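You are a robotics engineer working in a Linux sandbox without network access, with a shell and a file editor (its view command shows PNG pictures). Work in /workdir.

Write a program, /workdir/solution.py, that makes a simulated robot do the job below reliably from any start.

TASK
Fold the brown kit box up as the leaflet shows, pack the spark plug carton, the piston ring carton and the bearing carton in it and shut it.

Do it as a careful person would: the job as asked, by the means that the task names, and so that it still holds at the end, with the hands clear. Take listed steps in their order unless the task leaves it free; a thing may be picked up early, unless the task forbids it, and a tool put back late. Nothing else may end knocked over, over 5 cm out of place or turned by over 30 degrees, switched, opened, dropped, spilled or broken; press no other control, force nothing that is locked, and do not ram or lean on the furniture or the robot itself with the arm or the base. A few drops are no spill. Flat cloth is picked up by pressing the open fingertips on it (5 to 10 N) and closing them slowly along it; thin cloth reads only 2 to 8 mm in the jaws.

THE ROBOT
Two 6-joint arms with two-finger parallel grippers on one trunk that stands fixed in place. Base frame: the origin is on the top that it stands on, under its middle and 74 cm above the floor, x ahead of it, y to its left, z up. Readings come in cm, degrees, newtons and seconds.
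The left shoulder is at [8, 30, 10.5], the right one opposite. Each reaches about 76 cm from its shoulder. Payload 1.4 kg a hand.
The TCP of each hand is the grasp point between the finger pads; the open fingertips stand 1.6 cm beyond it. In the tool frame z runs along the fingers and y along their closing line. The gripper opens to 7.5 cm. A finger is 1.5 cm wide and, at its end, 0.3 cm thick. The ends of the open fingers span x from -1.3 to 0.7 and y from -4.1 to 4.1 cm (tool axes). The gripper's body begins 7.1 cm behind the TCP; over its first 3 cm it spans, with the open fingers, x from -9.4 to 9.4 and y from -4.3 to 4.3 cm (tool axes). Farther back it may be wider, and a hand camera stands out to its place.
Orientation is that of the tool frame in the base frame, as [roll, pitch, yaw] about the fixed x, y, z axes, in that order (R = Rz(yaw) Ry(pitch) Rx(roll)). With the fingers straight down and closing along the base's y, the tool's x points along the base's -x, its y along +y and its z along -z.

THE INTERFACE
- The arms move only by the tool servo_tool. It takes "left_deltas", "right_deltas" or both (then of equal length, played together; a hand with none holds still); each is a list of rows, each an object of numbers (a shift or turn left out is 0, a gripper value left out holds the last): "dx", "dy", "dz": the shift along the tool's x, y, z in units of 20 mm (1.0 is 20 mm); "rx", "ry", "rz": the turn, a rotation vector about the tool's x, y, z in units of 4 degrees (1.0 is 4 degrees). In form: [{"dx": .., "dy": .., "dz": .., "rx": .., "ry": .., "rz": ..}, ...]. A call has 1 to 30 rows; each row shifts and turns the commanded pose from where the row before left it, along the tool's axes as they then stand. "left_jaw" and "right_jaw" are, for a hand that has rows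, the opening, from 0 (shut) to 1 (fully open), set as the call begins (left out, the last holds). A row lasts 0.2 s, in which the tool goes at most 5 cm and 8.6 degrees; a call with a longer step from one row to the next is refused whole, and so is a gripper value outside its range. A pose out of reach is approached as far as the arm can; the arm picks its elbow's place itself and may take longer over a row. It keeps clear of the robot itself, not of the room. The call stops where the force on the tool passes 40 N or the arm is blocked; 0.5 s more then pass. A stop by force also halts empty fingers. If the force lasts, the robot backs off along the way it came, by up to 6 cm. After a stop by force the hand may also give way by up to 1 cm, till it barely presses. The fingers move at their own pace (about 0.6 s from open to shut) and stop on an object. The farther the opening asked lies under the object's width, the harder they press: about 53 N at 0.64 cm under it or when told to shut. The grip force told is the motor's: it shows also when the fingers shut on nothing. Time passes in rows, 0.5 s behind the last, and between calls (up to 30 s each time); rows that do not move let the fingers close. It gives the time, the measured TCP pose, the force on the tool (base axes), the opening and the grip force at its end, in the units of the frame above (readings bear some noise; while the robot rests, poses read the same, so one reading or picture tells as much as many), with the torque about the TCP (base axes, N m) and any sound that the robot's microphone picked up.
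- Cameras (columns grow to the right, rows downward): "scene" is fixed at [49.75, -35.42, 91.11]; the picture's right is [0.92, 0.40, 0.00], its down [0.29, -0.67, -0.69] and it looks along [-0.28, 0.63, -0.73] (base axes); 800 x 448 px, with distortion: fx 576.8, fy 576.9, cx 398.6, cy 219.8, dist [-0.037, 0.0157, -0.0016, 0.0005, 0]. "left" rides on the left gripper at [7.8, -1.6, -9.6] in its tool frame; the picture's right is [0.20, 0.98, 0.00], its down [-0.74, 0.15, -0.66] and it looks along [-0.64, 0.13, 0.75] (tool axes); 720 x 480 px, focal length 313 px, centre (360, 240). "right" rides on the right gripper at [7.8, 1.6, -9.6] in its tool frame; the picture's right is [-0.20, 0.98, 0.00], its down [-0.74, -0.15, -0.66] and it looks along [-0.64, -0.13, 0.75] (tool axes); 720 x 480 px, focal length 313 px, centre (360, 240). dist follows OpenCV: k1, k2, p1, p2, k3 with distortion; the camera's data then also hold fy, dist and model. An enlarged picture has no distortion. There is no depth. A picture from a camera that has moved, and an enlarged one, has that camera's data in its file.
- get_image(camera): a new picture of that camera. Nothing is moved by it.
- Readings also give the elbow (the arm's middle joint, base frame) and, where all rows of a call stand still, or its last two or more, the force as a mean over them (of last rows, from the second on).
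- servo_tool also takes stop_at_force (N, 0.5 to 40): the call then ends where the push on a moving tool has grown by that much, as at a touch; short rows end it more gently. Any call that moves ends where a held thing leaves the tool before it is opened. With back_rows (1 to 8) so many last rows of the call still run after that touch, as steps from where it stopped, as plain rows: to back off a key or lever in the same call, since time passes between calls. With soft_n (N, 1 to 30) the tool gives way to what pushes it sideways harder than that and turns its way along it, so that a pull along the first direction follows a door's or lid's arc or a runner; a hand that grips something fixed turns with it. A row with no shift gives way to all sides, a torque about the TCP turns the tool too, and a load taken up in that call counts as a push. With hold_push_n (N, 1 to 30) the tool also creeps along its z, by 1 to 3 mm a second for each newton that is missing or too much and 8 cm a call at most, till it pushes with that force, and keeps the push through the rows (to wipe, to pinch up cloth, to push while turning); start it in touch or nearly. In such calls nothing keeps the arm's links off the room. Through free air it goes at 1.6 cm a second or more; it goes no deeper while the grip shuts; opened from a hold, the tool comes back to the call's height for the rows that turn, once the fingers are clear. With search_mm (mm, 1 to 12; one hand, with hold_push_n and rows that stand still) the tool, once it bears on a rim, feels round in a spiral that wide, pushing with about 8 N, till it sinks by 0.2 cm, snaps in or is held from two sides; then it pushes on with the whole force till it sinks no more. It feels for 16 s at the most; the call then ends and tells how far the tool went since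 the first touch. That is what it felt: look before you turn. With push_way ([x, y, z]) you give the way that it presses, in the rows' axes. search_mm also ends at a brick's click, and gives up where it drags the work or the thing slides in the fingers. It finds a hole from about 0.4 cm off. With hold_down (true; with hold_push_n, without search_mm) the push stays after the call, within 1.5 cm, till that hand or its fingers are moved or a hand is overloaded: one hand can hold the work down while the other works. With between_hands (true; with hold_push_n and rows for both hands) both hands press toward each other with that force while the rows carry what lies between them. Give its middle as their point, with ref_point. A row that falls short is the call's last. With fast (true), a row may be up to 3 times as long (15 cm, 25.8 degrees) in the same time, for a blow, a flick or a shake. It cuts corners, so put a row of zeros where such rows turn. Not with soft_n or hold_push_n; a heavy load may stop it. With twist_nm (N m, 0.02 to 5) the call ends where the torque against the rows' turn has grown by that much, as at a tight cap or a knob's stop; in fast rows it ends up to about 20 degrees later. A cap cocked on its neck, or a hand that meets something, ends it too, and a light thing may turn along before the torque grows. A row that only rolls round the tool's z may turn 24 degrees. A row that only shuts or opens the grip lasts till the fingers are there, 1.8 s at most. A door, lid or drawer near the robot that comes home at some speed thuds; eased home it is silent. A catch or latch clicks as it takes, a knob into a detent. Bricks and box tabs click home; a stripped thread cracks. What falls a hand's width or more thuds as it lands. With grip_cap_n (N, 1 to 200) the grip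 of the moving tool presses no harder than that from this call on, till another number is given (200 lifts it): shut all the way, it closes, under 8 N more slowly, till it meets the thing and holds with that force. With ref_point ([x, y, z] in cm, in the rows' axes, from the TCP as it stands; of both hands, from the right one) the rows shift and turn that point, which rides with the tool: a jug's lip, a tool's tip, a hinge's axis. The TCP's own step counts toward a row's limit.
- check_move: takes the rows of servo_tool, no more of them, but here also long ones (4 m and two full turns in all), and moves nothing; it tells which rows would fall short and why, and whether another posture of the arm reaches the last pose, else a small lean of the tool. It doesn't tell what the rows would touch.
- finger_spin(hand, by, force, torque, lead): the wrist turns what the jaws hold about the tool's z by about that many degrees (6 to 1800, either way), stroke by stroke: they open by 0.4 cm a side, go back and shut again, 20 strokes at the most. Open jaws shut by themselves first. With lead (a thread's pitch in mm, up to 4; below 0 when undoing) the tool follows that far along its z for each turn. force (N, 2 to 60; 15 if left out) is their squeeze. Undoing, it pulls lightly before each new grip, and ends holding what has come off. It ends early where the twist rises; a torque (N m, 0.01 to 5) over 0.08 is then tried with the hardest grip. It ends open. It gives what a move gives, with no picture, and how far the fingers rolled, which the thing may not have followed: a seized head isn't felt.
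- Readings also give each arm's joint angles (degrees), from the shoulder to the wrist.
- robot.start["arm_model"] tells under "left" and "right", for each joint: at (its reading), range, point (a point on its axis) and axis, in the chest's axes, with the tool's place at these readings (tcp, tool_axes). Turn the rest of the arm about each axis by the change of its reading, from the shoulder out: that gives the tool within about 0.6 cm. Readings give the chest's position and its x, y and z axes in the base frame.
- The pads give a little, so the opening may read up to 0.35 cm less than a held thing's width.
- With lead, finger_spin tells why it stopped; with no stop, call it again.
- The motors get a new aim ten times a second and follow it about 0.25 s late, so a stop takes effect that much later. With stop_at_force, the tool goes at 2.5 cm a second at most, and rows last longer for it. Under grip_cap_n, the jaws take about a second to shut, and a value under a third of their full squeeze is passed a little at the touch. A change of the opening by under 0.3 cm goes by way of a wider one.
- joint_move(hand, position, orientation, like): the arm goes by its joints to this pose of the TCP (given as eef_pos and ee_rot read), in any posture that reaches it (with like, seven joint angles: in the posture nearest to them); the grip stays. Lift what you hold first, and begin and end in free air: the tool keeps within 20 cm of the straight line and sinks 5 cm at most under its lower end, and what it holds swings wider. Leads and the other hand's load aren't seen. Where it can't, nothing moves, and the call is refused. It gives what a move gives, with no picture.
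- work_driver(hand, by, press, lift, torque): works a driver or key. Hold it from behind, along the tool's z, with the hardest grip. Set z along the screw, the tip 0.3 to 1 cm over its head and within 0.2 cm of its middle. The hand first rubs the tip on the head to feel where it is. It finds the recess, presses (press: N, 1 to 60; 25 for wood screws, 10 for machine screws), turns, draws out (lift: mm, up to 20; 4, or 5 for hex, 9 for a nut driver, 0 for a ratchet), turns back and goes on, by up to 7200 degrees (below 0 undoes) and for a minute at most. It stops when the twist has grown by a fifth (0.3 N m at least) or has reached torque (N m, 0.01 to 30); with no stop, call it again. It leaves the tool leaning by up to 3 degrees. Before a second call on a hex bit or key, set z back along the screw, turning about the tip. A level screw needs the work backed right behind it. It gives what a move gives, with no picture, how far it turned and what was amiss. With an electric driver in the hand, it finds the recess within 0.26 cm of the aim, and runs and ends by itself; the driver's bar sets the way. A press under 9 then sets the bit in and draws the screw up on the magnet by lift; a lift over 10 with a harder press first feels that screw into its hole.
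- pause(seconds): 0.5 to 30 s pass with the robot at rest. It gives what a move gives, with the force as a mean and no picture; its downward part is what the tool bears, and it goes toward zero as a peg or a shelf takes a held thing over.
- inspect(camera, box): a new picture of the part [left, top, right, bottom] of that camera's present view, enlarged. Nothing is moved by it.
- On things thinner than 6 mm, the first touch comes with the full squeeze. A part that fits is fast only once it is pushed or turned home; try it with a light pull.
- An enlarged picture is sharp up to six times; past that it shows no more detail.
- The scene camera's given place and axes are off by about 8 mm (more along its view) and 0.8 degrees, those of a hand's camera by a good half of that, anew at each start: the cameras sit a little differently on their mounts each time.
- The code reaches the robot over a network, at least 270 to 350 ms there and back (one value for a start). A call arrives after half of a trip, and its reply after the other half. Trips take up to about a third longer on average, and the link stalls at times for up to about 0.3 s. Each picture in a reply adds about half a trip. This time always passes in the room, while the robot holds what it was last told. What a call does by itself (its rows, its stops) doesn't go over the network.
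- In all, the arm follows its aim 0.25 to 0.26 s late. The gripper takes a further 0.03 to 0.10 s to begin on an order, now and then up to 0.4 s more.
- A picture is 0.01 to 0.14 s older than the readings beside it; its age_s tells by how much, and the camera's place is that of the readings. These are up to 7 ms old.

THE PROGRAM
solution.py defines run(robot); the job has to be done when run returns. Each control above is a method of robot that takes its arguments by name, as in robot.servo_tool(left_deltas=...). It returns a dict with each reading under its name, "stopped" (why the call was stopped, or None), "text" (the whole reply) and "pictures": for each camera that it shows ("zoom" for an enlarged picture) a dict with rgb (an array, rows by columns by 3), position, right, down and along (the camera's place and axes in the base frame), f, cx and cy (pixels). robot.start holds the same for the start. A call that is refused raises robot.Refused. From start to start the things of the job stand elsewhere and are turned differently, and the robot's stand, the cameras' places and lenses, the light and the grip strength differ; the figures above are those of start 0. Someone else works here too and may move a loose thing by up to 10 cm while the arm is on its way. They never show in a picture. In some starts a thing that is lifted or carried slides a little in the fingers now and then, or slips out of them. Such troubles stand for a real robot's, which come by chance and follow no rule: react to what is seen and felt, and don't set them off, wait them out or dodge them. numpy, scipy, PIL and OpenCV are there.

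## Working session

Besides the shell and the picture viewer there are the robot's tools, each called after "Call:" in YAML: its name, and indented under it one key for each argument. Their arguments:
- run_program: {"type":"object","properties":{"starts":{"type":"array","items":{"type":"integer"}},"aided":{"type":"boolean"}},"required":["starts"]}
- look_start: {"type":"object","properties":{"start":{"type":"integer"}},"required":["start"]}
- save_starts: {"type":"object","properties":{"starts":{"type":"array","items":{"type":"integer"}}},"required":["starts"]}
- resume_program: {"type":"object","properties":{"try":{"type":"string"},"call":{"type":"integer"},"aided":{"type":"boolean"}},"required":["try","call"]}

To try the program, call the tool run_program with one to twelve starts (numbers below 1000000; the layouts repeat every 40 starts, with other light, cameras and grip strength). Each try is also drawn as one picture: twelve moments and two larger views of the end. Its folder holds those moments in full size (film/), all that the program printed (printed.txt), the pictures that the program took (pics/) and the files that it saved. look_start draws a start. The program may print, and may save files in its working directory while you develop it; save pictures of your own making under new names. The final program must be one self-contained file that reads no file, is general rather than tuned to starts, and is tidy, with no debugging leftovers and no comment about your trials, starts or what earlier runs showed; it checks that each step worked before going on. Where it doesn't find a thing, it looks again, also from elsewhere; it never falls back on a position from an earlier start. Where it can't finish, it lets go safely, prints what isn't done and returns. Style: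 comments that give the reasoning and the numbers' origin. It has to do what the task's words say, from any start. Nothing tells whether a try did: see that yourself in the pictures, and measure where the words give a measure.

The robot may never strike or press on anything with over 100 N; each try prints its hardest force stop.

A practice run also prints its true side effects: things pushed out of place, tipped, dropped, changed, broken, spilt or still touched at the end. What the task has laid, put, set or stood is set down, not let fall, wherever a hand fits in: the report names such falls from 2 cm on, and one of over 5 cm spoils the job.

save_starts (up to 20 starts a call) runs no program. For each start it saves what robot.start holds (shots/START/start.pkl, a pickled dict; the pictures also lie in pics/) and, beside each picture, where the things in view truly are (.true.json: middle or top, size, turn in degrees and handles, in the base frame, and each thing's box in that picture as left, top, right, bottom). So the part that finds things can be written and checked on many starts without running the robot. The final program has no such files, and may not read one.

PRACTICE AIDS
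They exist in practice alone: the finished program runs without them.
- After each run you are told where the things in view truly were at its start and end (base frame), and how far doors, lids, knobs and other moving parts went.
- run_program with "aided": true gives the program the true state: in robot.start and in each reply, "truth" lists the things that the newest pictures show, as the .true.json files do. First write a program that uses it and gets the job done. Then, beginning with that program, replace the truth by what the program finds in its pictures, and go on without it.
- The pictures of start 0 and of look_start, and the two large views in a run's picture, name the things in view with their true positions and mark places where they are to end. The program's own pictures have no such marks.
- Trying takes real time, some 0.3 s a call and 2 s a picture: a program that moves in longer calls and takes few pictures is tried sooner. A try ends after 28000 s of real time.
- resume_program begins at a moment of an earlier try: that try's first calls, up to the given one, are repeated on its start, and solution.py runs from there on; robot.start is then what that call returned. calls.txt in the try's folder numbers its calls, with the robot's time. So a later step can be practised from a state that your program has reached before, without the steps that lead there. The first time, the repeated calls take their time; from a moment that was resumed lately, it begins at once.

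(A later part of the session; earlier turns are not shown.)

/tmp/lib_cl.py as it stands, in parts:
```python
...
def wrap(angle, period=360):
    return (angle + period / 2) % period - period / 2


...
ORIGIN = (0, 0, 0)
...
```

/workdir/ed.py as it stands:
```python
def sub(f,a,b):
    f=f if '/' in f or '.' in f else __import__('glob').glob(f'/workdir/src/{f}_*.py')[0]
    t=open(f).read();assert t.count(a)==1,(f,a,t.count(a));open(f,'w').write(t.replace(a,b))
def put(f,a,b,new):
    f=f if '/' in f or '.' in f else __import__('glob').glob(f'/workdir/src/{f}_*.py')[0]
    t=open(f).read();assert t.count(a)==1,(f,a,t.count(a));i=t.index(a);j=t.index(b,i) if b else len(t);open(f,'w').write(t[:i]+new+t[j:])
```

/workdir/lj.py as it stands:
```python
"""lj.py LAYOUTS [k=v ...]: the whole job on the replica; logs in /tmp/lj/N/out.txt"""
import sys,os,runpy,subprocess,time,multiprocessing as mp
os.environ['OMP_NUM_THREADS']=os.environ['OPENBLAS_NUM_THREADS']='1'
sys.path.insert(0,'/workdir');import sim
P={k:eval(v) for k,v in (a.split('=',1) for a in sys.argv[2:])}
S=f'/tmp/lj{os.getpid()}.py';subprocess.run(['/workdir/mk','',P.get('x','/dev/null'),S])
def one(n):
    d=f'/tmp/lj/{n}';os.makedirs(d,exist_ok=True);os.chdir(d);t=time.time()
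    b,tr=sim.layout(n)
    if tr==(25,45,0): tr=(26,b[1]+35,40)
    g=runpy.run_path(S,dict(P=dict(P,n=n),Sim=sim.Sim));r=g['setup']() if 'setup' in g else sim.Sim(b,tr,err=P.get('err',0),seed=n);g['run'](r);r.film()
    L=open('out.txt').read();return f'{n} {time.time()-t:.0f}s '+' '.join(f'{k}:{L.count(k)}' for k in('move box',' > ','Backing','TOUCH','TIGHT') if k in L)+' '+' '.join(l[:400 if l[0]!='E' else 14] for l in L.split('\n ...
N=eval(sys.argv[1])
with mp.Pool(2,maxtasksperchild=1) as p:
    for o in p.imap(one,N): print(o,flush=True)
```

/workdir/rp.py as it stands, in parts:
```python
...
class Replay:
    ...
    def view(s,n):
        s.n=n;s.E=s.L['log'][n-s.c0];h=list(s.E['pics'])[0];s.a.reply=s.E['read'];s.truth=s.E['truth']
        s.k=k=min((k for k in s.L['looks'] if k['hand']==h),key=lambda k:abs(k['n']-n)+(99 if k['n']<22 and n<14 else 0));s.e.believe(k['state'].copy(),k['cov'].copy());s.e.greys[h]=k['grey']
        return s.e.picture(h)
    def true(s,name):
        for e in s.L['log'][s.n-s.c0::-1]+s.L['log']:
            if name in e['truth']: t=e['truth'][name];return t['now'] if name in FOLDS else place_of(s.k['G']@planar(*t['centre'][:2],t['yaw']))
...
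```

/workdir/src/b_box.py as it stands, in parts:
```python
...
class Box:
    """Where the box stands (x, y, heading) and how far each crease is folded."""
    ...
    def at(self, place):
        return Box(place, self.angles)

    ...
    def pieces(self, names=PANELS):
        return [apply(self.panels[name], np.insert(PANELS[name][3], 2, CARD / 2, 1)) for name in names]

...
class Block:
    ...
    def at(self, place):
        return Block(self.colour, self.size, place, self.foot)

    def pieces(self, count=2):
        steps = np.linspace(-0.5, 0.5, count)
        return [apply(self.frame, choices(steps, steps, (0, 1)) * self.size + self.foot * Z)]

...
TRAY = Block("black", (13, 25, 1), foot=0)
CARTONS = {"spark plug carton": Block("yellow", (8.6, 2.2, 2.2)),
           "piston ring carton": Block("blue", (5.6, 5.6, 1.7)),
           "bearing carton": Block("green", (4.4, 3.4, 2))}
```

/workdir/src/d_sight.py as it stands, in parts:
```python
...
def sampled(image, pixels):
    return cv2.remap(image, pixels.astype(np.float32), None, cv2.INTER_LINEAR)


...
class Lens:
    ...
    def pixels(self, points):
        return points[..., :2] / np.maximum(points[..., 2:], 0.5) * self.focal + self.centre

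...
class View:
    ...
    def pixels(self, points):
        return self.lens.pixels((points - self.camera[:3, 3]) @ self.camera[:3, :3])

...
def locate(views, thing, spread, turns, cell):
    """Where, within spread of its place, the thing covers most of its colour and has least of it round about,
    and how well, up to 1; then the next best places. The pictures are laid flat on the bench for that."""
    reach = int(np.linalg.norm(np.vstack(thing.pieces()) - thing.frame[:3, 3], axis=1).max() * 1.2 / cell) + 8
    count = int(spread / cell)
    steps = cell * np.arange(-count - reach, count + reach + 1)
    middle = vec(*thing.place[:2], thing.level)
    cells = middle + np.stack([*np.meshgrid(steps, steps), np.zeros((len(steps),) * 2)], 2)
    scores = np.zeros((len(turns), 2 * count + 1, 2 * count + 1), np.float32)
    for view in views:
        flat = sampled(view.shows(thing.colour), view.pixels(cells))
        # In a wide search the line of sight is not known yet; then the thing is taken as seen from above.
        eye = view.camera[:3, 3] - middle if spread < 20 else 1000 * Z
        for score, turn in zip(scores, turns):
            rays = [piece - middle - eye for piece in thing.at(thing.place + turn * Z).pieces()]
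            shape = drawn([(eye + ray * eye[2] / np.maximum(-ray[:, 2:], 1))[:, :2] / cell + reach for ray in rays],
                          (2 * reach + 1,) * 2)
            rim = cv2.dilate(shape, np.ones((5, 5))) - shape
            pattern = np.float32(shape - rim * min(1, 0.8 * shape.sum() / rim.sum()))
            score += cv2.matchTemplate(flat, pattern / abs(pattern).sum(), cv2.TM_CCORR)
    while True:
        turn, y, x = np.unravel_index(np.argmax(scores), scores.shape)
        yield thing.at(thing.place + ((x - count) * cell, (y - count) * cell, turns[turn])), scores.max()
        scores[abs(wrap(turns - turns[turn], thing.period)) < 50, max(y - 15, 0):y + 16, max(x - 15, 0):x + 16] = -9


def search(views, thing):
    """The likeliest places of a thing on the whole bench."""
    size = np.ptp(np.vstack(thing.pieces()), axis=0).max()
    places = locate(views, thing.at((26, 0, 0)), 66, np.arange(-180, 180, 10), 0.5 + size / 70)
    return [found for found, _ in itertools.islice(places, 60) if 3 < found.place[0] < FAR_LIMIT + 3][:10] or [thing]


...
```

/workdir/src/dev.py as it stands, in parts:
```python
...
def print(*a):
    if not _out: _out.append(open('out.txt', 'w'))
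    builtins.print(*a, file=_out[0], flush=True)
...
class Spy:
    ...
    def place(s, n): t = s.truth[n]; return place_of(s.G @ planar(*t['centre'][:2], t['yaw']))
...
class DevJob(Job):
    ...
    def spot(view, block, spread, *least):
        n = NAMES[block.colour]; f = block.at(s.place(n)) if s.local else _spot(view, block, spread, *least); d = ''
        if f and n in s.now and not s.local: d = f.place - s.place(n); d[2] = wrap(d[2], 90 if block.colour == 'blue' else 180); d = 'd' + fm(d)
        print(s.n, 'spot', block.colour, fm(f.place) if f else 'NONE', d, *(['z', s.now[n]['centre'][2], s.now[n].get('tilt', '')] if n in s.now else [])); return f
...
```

```bash
cd /workdir && python3 - <<'E'
from ed import *
sub('d','rim * min(1, 0.8','rim * min(1.0, 0.8')
E
cat > t3.py <<'E'
from rp import *
for st in (0,7,15,24,2,35):
    R=Replay(50,st);V=[R.view(n) for n in R.ns[:6]];t=R.true('brown kit box')
    print(st,[round(np.hypot(*(f.place-t)[:2])+abs(wrap(f.place[2]-t[2]))/5) for f in search(V,Box(ORIGIN))[:6]],end=' ')
    for n in R.ns[12:24]:
        v=R.view(n)
        for name,c in {**CARTONS,'spares tray':TRAY}.items():
            if name in R.truth and n<58 and sampled(v.free,v.pixels(c.at(R.true(name)).pieces()[0])[None]).mean()>.7:
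                t=R.true(name);f=spot(v,c.at(t+(4,-5,20)),14);print(c.colour[:3]+(':%.1f'%np.hypot(*(f.place-t)[:2]) if f else ':-'),end=' ')
    print()
E
python3 t3.py; ./mk 'fix=1,last=2'
```

```text
0 [1, 48, 11, 21, 38, 10] yel:1.1 blu:0.8 gre:1.2 yel:1.5 blu:0.9 gre:0.7 blu:1.0 gre:0.7 gre:2.5 
7 [2, 47, 38, 20, 37, 19] yel:0.9 gre:0.9 blu:1.0 yel:0.3 blu:0.3 yel:0.5 blu:0.6 gre:0.4 yel:0.6 blu:0.7 gre:0.6 yel:0.4 blu:0.6 gre:0.5 bla:0.4 
15 [1, 47, 12, 40, 11, 37] gre:0.7 gre:0.6 yel:0.3 blu:0.4 gre:0.2 yel:0.8 yel:0.8 blu:0.9 blu:0.4 gre:0.7 bla:0.8 gre:0.9 bla:0.7 
24 [2, 44, 38, 26, 64, 20] yel:1.1 gre:1.0 bla:- yel:1.4 blu:1.3 gre:1.4 yel:0.9 blu:0.7 yel:1.1 gre:1.0 yel:1.0 blu:0.7 blu:1.1 gre:1.1 blu:1.1 gre:1.1 
2 [1, 47, 12, 39, 24, 12] yel:0.2 blu:0.4 gre:0.5 bla:0.4 blu:0.7 gre:0.9 blu:0.4 gre:0.7 yel:0.4 gre:0.9 bla:0.8 blu:0.3 yel:- blu:0.7 gre:0.7 
35 [2, 46, 35, 21, 49, 31] yel:0.2 blu:0.0 bla:0.5 blu:0.5 gre:0.5 blu:0.6 gre:0.5 yel:0.7 blu:0.6 gre:0.4 bla:0.2 blu:0.2 gre:0.3 yel:0.7 blu:0.8 gre:0.7 
```

```bash
cd /workdir && ./mk 'fix=1'; (python3 lj.py [24,2] last=2 > /tmp/lj_a.txt 2>&1 &)
```

```text
(no output)
```

Call:
run_program:
  starts: [0,7,35,24]
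  aided: true

```text
start 0: the program ran to its end; ended at 552 s after 201 calls; force stops 8, the hardest at 40 N; side effects: none; picture: runs/052_start0/film.png
truly, at the start (base frame, cm): brown kit box middle [22.0, 22.9, 0.2], turned 112.0 degrees; spark plug carton middle [17.4, 61.5, 1.5], turned 41.0 degrees; brown kit box inside top [21.9, 22.8, 0.3], turned 112.0 degrees; piston ring carton middle [22.5, 55.7, 1.3], turned 41.0 degrees; bearing carton middle [28.1, 49.3, 1.4], turned 41.0 degrees; brown kit box inner wall middle [36.4, 28.7, 0.2], turned to -0.0 degrees (shut 90.0, open 0.0); brown kit box wall top middle [33.7, 27.6, 0.2], turned to -0.0 degrees (shut 90.0, open 0.0); brown kit box front wall middle [30.9, 26.4, 0.2], turned to -0.0 degrees (shut 90.0, open 0.0); brown kit box left front ear middle [35.2, 15.5, 0.2], turned to -0.0 degrees (shut 90.0, open 0.0); brown kit box right front ear middle [26.4, 37.4, 0.2], turned to -0.0 degrees (shut 90.0, open 0.0); brown kit box left side middle [26.4, 11.9, 0.2], turned to -0.0 degrees (shut 90.0, open 0.0); brown kit box right side middle [17.6, 33.8, 0.2], turned to -0.0 degrees (shut 90.0, open 0.0); brown kit box back wall middle [13.1, 19.3, 0.2], turned to -0.0 degrees (shut 90.0, open 0.0); brown kit box left back ear middle [17.6, 8.4, 0.2], turned to 0.0 degrees (shut 90.0, open 0.0); spares tray middle [22.8, 55.4, 0.5], turned 41.0 degrees; brown kit box right back ear middle [8.8, 30.3, 0.2], turned to 0.0 degrees (shut 90.0, open 0.0)
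truly, at the end (base frame, cm): brown kit box middle [23.4, -2.5, 0.2], turned 100.0 degrees; spark plug carton middle [17.4, 61.5, 1.5], turned 41.0 degrees; brown kit box inside top [23.2, -2.6, 0.3], turned 100.0 degrees; piston ring carton middle [22.5, 55.7, 1.3], turned 41.0 degrees; bearing carton middle [28.1, 49.3, 1.4], turned 41.0 degrees; brown kit box left side middle [25.1, -12.1, 2.8], turned to 77.7 degrees (shut 90.0, open 0.0); brown kit box right front ear middle [30.7, 10.5, 1.2], turned to 1.0 degrees (shut 90.0, open 0.0); spares tray middle [22.8, 55.4, 0.5], turned 41.0 degrees; brown kit box left back ear middle [15.9, -14.5, 2.6], turned to -15.7 degrees (shut 90.0, open 0.0); brown kit box right side middle [21.4, 8.9, 1.2], turned to 22.3 degrees (shut 90.0, open 0.0); brown kit box left lid wing middle [6.6, -16.3, 0.2], turned to 0.2 degrees (shut 90.0, open 0.0); brown kit box inner wall middle [38.5, 0.1, 1.0], turned to 11.8 degrees (shut 90.0, open 0.0); brown kit box right back ear middle [12.0, 7.3, 1.2], turned to 0.8 degrees (shut 90.0, open 0.0); brown kit box wall top middle [35.8, -0.4, 0.3], turned to 3.8 degrees (shut 90.0, open 0.0); brown kit box front wall middle [32.8, -0.9, 0.2], turned to 0.9 degrees (shut 90.0, open 0.0); brown kit box back wall middle [13.9, -4.2, 0.2], turned to -0.5 degrees (shut 90.0, open 0.0)
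truly, parts that move: brown kit box inner wall turns from 90 (shut) to 0 (open) degrees: -0 at the start, -0.1 to 33.8 on the way, 11.8 at the end; brown kit box wall top turns from 90 (shut) to 0 (open) degrees: -0 at the start, -0.1 to 16.6 on the way, 3.8 at the end; brown kit box front wall turns from 90 (shut) to 0 (open) degrees: -0 at the start, -0.2 to 1.1 on the way, 0.9 at the end; brown kit box left front ear turns from 90 (shut) to 0 (open) degrees: -0 at the start, -43.9 to 0.4 on the way, -15.8 at the end; brown kit box right front ear turns from 90 (shut) to 0 (open) degrees: -0 at the start, -0 to 1.2 on the way, 1 at the end; brown kit box left side turns from 90 (shut) to 0 (open) degrees: -0 at the start, -0 to 152.3 on the way, 77.7 at the end; brown kit box right side turns from 90 (shut) to 0 (open) degrees: -0 at the start, -0 to 52.7 on the way, 22.3 at the end; brown kit box back wall turns from 90 (shut) to 0 (open) degrees: -0 at the start, -1 to 1.5 on the way, -0.5 at the end

start 7: the program ran to its end; ended at 1377 s after 486 calls; force stops 15, the hardest at 47 N; side effects: kit tray was pushed out of place; picture: runs/052_start7/film.png
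truly, at the start (base frame, cm): brown kit box middle [15.9, 6.9, 0.2], turned -94.0 degrees; brown kit box inside top [16.1, 6.9, 0.3], turned -94.0 degrees; piston ring carton middle [23.6, -26.5, 1.3], turned 7.0 degrees; bearing carton middle [24.6, -34.8, 1.4], turned 7.0 degrees; brown kit box left lid wing middle [35.6, 16.2, 0.2], turned to 0.0 degrees (shut 90.0, open 0.0); spares tray middle [23.6, -26.9, 0.5], turned 7.0 degrees; red work t-shirt middle [56.8, 39.7, 4.4], its own corners (two of the hem, then the upper outer ends) [[66.2, 40.5, 0.4], [55.8, 37.8, 0.2], [64.9, 52.6, 1.2], [63.7, 33.8, 0.1]], the middle of its top edge [45.8, 42.9, 0.4], 12% lying open; brown kit box left back ear middle [26.3, 18.0, 0.2], turned to 0.0 degrees (shut 90.0, open 0.0); blue work shorts middle [56.6, -40.1, 3.4], its own corners (two of the hem, then the upper outer ends) [[61.2, -41.1, 0.1], [60.3, -28.2, 0.1], [49.9, -28.3, 0.5], [47.3, -43.1, 0.2]], the middle of its top edge [54.6, -32.5, 0.1], 18% lying open; brown kit box lid middle [34.5, 5.5, 0.2], turned to -0.0 degrees (shut 90.0, open 0.0); brown kit box lid flap middle [43.1, 4.9, 0.2], turned to 0.0 degrees (shut 90.0, open 0.0); brown kit box left side middle [16.8, 18.7, 0.2], turned to -0.0 degrees (shut 90.0, open 0.0); brown kit box right lid wing middle [34.0, -5.1, 0.2], turned to 0.0 degrees (shut 90.0, open 0.0); brown kit box back wall middle [25.5, 6.2, 0.2], turned to -0.0 degrees (shut 90.0, open 0.0); brown kit box right back ear middle [24.5, -5.6, 0.2], turned to 0.0 degrees (shut 90.0, open 0.0); box folding leaflet middle [58.4, 2.5, 13.3], turned -97.0 degrees
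truly, at the end (base frame, cm): brown kit box middle [27.1, 8.3, 0.2], turned -12.0 degrees; spark plug carton middle [22.1, -31.2, 1.5], turned 87.0 degrees; brown kit box inside top [27.1, 8.5, 0.3], turned -12.0 degrees; piston ring carton middle [29.9, -31.6, 1.3], turned 87.0 degrees; bearing carton middle [38.3, -32.0, 1.4], turned 87.0 degrees; brown kit box lid flap middle [32.8, 34.9, 0.2], turned to 0.2 degrees (shut 90.0, open 0.0); spares tray middle [30.3, -31.5, 0.5], turned 87.0 degrees; brown kit box lid middle [31.0, 26.5, 0.2], turned to -0.0 degrees (shut 90.0, open 0.0); brown kit box right lid wing middle [41.5, 24.6, 0.2], turned to 0.6 degrees (shut 90.0, open 0.0); brown kit box left lid wing middle [20.7, 29.1, 0.2], turned to 0.7 degrees (shut 90.0, open 0.0); brown kit box back wall middle [29.1, 17.7, 0.2], turned to 0.0 degrees (shut 90.0, open 0.0); brown kit box right back ear middle [35.2, 13.0, 3.4], turned to 94.8 degrees (shut 90.0, open 0.0); red work t-shirt middle [56.8, 39.7, 4.4], its own corners (two of the hem, then the upper outer ends) [[66.2, 40.5, 0.4], [55.8, 37.8, 0.2], [64.9, 52.6, 1.2], [63.7, 33.8, 0.1]], the middle of its top edge [45.8, 42.9, 0.4], 12% lying open; blue work shorts middle [56.6, -40.1, 3.4], its own corners (two of the hem, then the upper outer ends) [[61.2, -41.1, 0.1], [60.3, -28.2, 0.1], [49.9, -28.3, 0.5], [47.3, -43.1, 0.2]], the middle of its top edge [54.6, -32.5, 0.1], 18% lying open; brown kit box left back ear middle [21.9, 16.1, 3.3], turned to 91.5 degrees (shut 90.0, open 0.0); brown kit box right side middle [36.7, 6.3, 2.7], turned to 76.4 degrees (shut 90.0, open 0.0)
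truly, parts that move: brown kit box left lid wing turns from 90 (shut) to 0 (open) degrees: 0 at the start, 0 to 0.9 on the way, 0.7 at the end; brown kit box left back ear turns from 90 (shut) to 0 (open) degrees: 0 at the start, -44.6 to 160.2 on the way, 91.5 at the end; brown kit box lid turns from 90 (shut) to 0 (open) degrees: -0 at the start, -0.4 to 0.3 on the way, -0 at the end; brown kit box lid flap turns from 90 (shut) to 0 (open) degrees: 0 at the start, 0 to 0.2 on the way, 0.2 at the end; brown kit box left side turns from 90 (shut) to 0 (open) degrees: -0 at the start, -0 to 152.4 on the way, 80 at the end; brown kit box right lid wing turns from 90 (shut) to 0 (open) degrees: 0 at the start, 0 to 0.7 on the way, 0.6 at the end; brown kit box back wall turns from 90 (shut) to 0 (open) degrees: -0 at the start, -1.6 to 1.1 on the way, 0 at the end; brown kit box right back ear turns from 90 (shut) to 0 (open) degrees: 0 at the start, -45.6 to 165.4 on the way, 94.8 at the end

start 35: the program ran to its end; ended at 1370 s after 480 calls; force stops 11, the hardest at 40 N; side effects: kit tray was pushed out of place; picture: runs/052_start35/film.png
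truly, at the start (base frame, cm): brown kit box middle [16.2, 47.4, 0.2], turned 176.0 degrees; spark plug carton middle [24.4, 12.8, 1.5], turned 20.0 degrees; brown kit box inside top [16.1, 47.2, 0.3], turned 176.0 degrees; piston ring carton middle [27.2, 5.5, 1.3], turned 20.0 degrees; bearing carton middle [30.1, -2.4, 1.4], turned 20.0 degrees; brown kit box left lid wing middle [25.4, 27.7, 0.2], turned to 0.0 degrees (shut 90.0, open 0.0); brown kit box left back ear middle [27.2, 37.0, 0.2], turned to 0.0 degrees (shut 90.0, open 0.0); brown kit box left side middle [27.9, 46.4, 0.2], turned to -0.0 degrees (shut 90.0, open 0.0); box folding leaflet middle [59.0, 46.6, 13.3], turned -96.0 degrees; brown kit box lid middle [14.7, 28.8, 0.2], turned to 0.0 degrees (shut 90.0, open 0.0); brown kit box back wall middle [15.4, 37.8, 0.2], turned to -0.0 degrees (shut 90.0, open 0.0); brown kit box lid flap middle [14.1, 20.2, 0.2], turned to 0.0 degrees (shut 90.0, open 0.0); spares tray middle [27.3, 5.1, 0.5], turned 20.0 degrees; brown kit box left front ear middle [28.7, 55.9, 0.2], turned to -0.0 degrees (shut 90.0, open 0.0); blue work shorts middle [56.6, -0.1, 3.4], its own corners (two of the hem, then the upper outer ends) [[61.2, -1.1, 0.1], [60.3, 11.8, 0.1], [49.9, 11.7, 0.5], [47.3, -3.1, 0.2]], the middle of its top edge [54.6, 7.5, 0.1], 18% lying open; brown kit box right lid wing middle [4.1, 29.3, 0.2], turned to 0.0 degrees (shut 90.0, open 0.0)
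truly, at the end (base frame, cm): brown kit box middle [26.7, 7.8, 0.2], turned -11.0 degrees; spark plug carton middle [21.0, -28.7, 1.5], turned 88.0 degrees; brown kit box inside top [26.7, 8.0, 0.3], turned -11.0 degrees; piston ring carton middle [28.8, -29.1, 1.3], turned 87.0 degrees; bearing carton middle [37.2, -29.5, 1.4], turned 87.0 degrees; brown kit box lid flap middle [31.6, 34.6, 0.2], turned to 0.0 degrees (shut 90.0, open 0.0); spares tray middle [29.2, -29.1, 0.5], turned 87.0 degrees; brown kit box lid middle [30.1, 26.1, 0.2], turned to -0.1 degrees (shut 90.0, open 0.0); brown kit box right lid wing middle [40.6, 24.5, 0.2], turned to 0.5 degrees (shut 90.0, open 0.0); brown kit box left lid wing middle [19.6, 28.4, 0.2], turned to 0.5 degrees (shut 90.0, open 0.0); brown kit box back wall middle [28.4, 17.2, 0.2], turned to 0.1 degrees (shut 90.0, open 0.0); brown kit box right back ear middle [34.6, 12.6, 3.4], turned to 97.3 degrees (shut 90.0, open 0.0); brown kit box left back ear middle [21.1, 15.4, 3.3], turned to 92.7 degrees (shut 90.0, open 0.0); box folding leaflet middle [59.0, 46.6, 13.3], turned -96.0 degrees; brown kit box right side middle [36.3, 6.0, 2.7], turned to 76.6 degrees (shut 90.0, open 0.0); brown kit box inner wall middle [23.9, -7.2, 1.3], turned to 23.8 degrees (shut 90.0, open 0.0)
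truly, parts that move: brown kit box left lid wing turns from 90 (shut) to 0 (open) degrees: 0 at the start, 0 to 0.6 on the way, 0.5 at the end; brown kit box left back ear turns from 90 (shut) to 0 (open) degrees: 0 at the start, -43.7 to 162.3 on the way, 92.7 at the end; brown kit box left side turns from 90 (shut) to 0 (open) degrees: -0 at the start, -0.1 to 152.2 on the way, 78.7 at the end; brown kit box lid turns from 90 (shut) to 0 (open) degrees: 0 at the start, -0.2 to 0.5 on the way, -0.1 at the end; brown kit box back wall turns from 90 (shut) to 0 (open) degrees: -0 at the start, -1 to 1 on the way, 0.1 at the end; brown kit box lid flap turns from 90 (shut) to 0 (open) degrees: 0 at the start, 0 to 0 on the way, 0 at the end; brown kit box left front ear turns from 90 (shut) to 0 (open) degrees: -0 at the start, -43.4 to 158.7 on the way, 90.7 at the end; brown kit box right lid wing turns from 90 (shut) to 0 (open) degrees: 0 at the start, 0 to 0.6 on the way, 0.5 at the end

start 24: the program ran to its end; ended at 1430 s after 508 calls; force stops 18, the hardest at 41 N; side effects: kit tray was pushed out of place; picture: runs/052_start24/film.png
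truly, at the start (base frame, cm): brown kit box middle [16.4, 4.1, 0.2], turned -114.0 degrees; spark plug carton middle [19.5, -23.1, 1.5], turned 80.0 degrees; brown kit box inside top [16.5, 4.1, 0.3], turned -114.0 degrees; piston ring carton middle [27.2, -24.5, 1.3], turned 80.0 degrees; bearing carton middle [35.5, -25.9, 1.4], turned 80.0 degrees; spares tray middle [27.6, -24.5, 0.5], turned 80.0 degrees; blue work shorts middle [56.6, -30.1, 3.4], its own corners (two of the hem, then the upper outer ends) [[61.2, -31.1, 0.1], [60.3, -18.2, 0.1], [49.9, -18.3, 0.5], [47.3, -33.1, 0.2]], the middle of its top edge [54.6, -22.5, 0.1], 18% lying open; brown kit box right lid wing middle [29.4, -13.3, 0.2], turned to 0.0 degrees (shut 90.0, open 0.0); brown kit box left back ear middle [29.8, 11.1, 0.2], turned to 0.0 degrees (shut 90.0, open 0.0); box folding leaflet middle [58.2, 11.7, 13.3], turned -97.0 degrees; brown kit box left lid wing middle [38.0, 6.3, 0.2], turned to 0.0 degrees (shut 90.0, open 0.0); brown kit box lid flap middle [41.3, -6.8, 0.2], turned to 0.0 degrees (shut 90.0, open 0.0); brown kit box left side middle [21.1, 14.9, 0.2], turned to -0.0 degrees (shut 90.0, open 0.0); red work t-shirt middle [56.8, 49.7, 4.4], its own corners (two of the hem, then the upper outer ends) [[66.2, 50.5, 0.4], [55.8, 47.8, 0.2], [64.9, 62.6, 1.2], [63.7, 43.8, 0.1]], the middle of its top edge [45.8, 52.9, 0.4], 12% lying open; brown kit box lid middle [33.4, -3.4, 0.2], turned to -0.0 degrees (shut 90.0, open 0.0); brown kit box right back ear middle [20.3, -10.5, 0.2], turned to 0.0 degrees (shut 90.0, open 0.0)
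truly, at the end (base frame, cm): brown kit box middle [27.0, 7.2, 0.2], turned -12.0 degrees; spark plug carton middle [22.0, -29.7, 1.5], turned 90.0 degrees; brown kit box inside top [27.0, 7.3, 0.3], turned -12.0 degrees; piston ring carton middle [29.8, -29.8, 1.3], turned 90.0 degrees; bearing carton middle [38.2, -29.7, 1.4], turned 90.0 degrees; brown kit box lid flap middle [32.7, 33.8, 0.2], turned to 0.2 degrees (shut 90.0, open 0.0); spares tray middle [30.2, -29.8, 0.5], turned 90.0 degrees; brown kit box lid middle [30.9, 25.4, 0.2], turned to -0.0 degrees (shut 90.0, open 0.0); brown kit box right lid wing middle [41.4, 23.4, 0.2], turned to 0.4 degrees (shut 90.0, open 0.0); brown kit box left lid wing middle [20.5, 27.9, 0.2], turned to 0.5 degrees (shut 90.0, open 0.0); brown kit box back wall middle [29.0, 16.5, 0.2], turned to 0.0 degrees (shut 90.0, open 0.0); blue work shorts middle [56.6, -30.1, 3.4], its own corners (two of the hem, then the upper outer ends) [[61.2, -31.1, 0.1], [60.3, -18.2, 0.1], [49.9, -18.3, 0.5], [47.3, -33.1, 0.2]], the middle of its top edge [54.6, -22.5, 0.1], 18% lying open; brown kit box right back ear middle [35.1, 12.0, 3.4], turned to 93.5 degrees (shut 90.0, open 0.0); brown kit box left back ear middle [21.8, 14.9, 3.3], turned to 92.6 degrees (shut 90.0, open 0.0); red work t-shirt middle [56.8, 49.7, 4.4], its own corners (two of the hem, then the upper outer ends) [[66.2, 50.5, 0.4], [55.8, 47.8, 0.2], [64.9, 62.6, 1.2], [63.7, 43.8, 0.1]], the middle of its top edge [45.8, 52.9, 0.4], 12% lying open; brown kit box inner wall middle [23.8, -7.8, 1.2], turned to 20.4 degrees (shut 90.0, open 0.0)
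truly, parts that move: brown kit box right lid wing turns from 90 (shut) to 0 (open) degrees: 0 at the start, 0 to 0.5 on the way, 0.4 at the end; brown kit box left back ear turns from 90 (shut) to 0 (open) degrees: 0 at the start, -45.5 to 161.9 on the way, 92.6 at the end; brown kit box left lid wing turns from 90 (shut) to 0 (open) degrees: 0 at the start, 0 to 0.6 on the way, 0.5 at the end; brown kit box lid flap turns from 90 (shut) to 0 (open) degrees: 0 at the start, 0 to 0.2 on the way, 0.2 at the end; brown kit box left side turns from 90 (shut) to 0 (open) degrees: -0 at the start, -0 to 152.7 on the way, 80.3 at the end; brown kit box lid turns from 90 (shut) to 0 (open) degrees: -0 at the start, -0.3 to 0.3 on the way, -0 at the end; brown kit box right back ear turns from 90 (shut) to 0 (open) degrees: 0 at the start, -44.5 to 163.1 on the way, 93.5 at the end; brown kit box left front ear turns from 90 (shut) to 0 (open) degrees: -0 at the start, -45.2 to 157.5 on the way, 90.2 at the end
```

```bash
cd /workdir && wc -l src/* && ls runs | tail -5 && ls runs/052*
```

```text
   240 src/a_arm.py
   140 src/b_box.py
   179 src/c_rig.py
   447 src/d_sight.py
   124 src/dev.py
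   347 src/e_fold.py
   421 src/f_job.py
    15 src/g_run.py
  1913 total
051_start7
052_start0
052_start24
052_start35
052_start7
runs/052_start0:
calls.txt
film
film.png
log.pkl
out.txt
pics
printed.txt
solution.py

runs/052_start24:
calls.txt
film
film.png
log.pkl
out.txt
pics
printed.txt
solution.py

runs/052_start35:
calls.txt
film
film.png
log.pkl
out.txt
pics
printed.txt
solution.py

runs/052_start7:
calls.txt
film
film.png
log.pkl
out.txt
pics
printed.txt
solution.py
```

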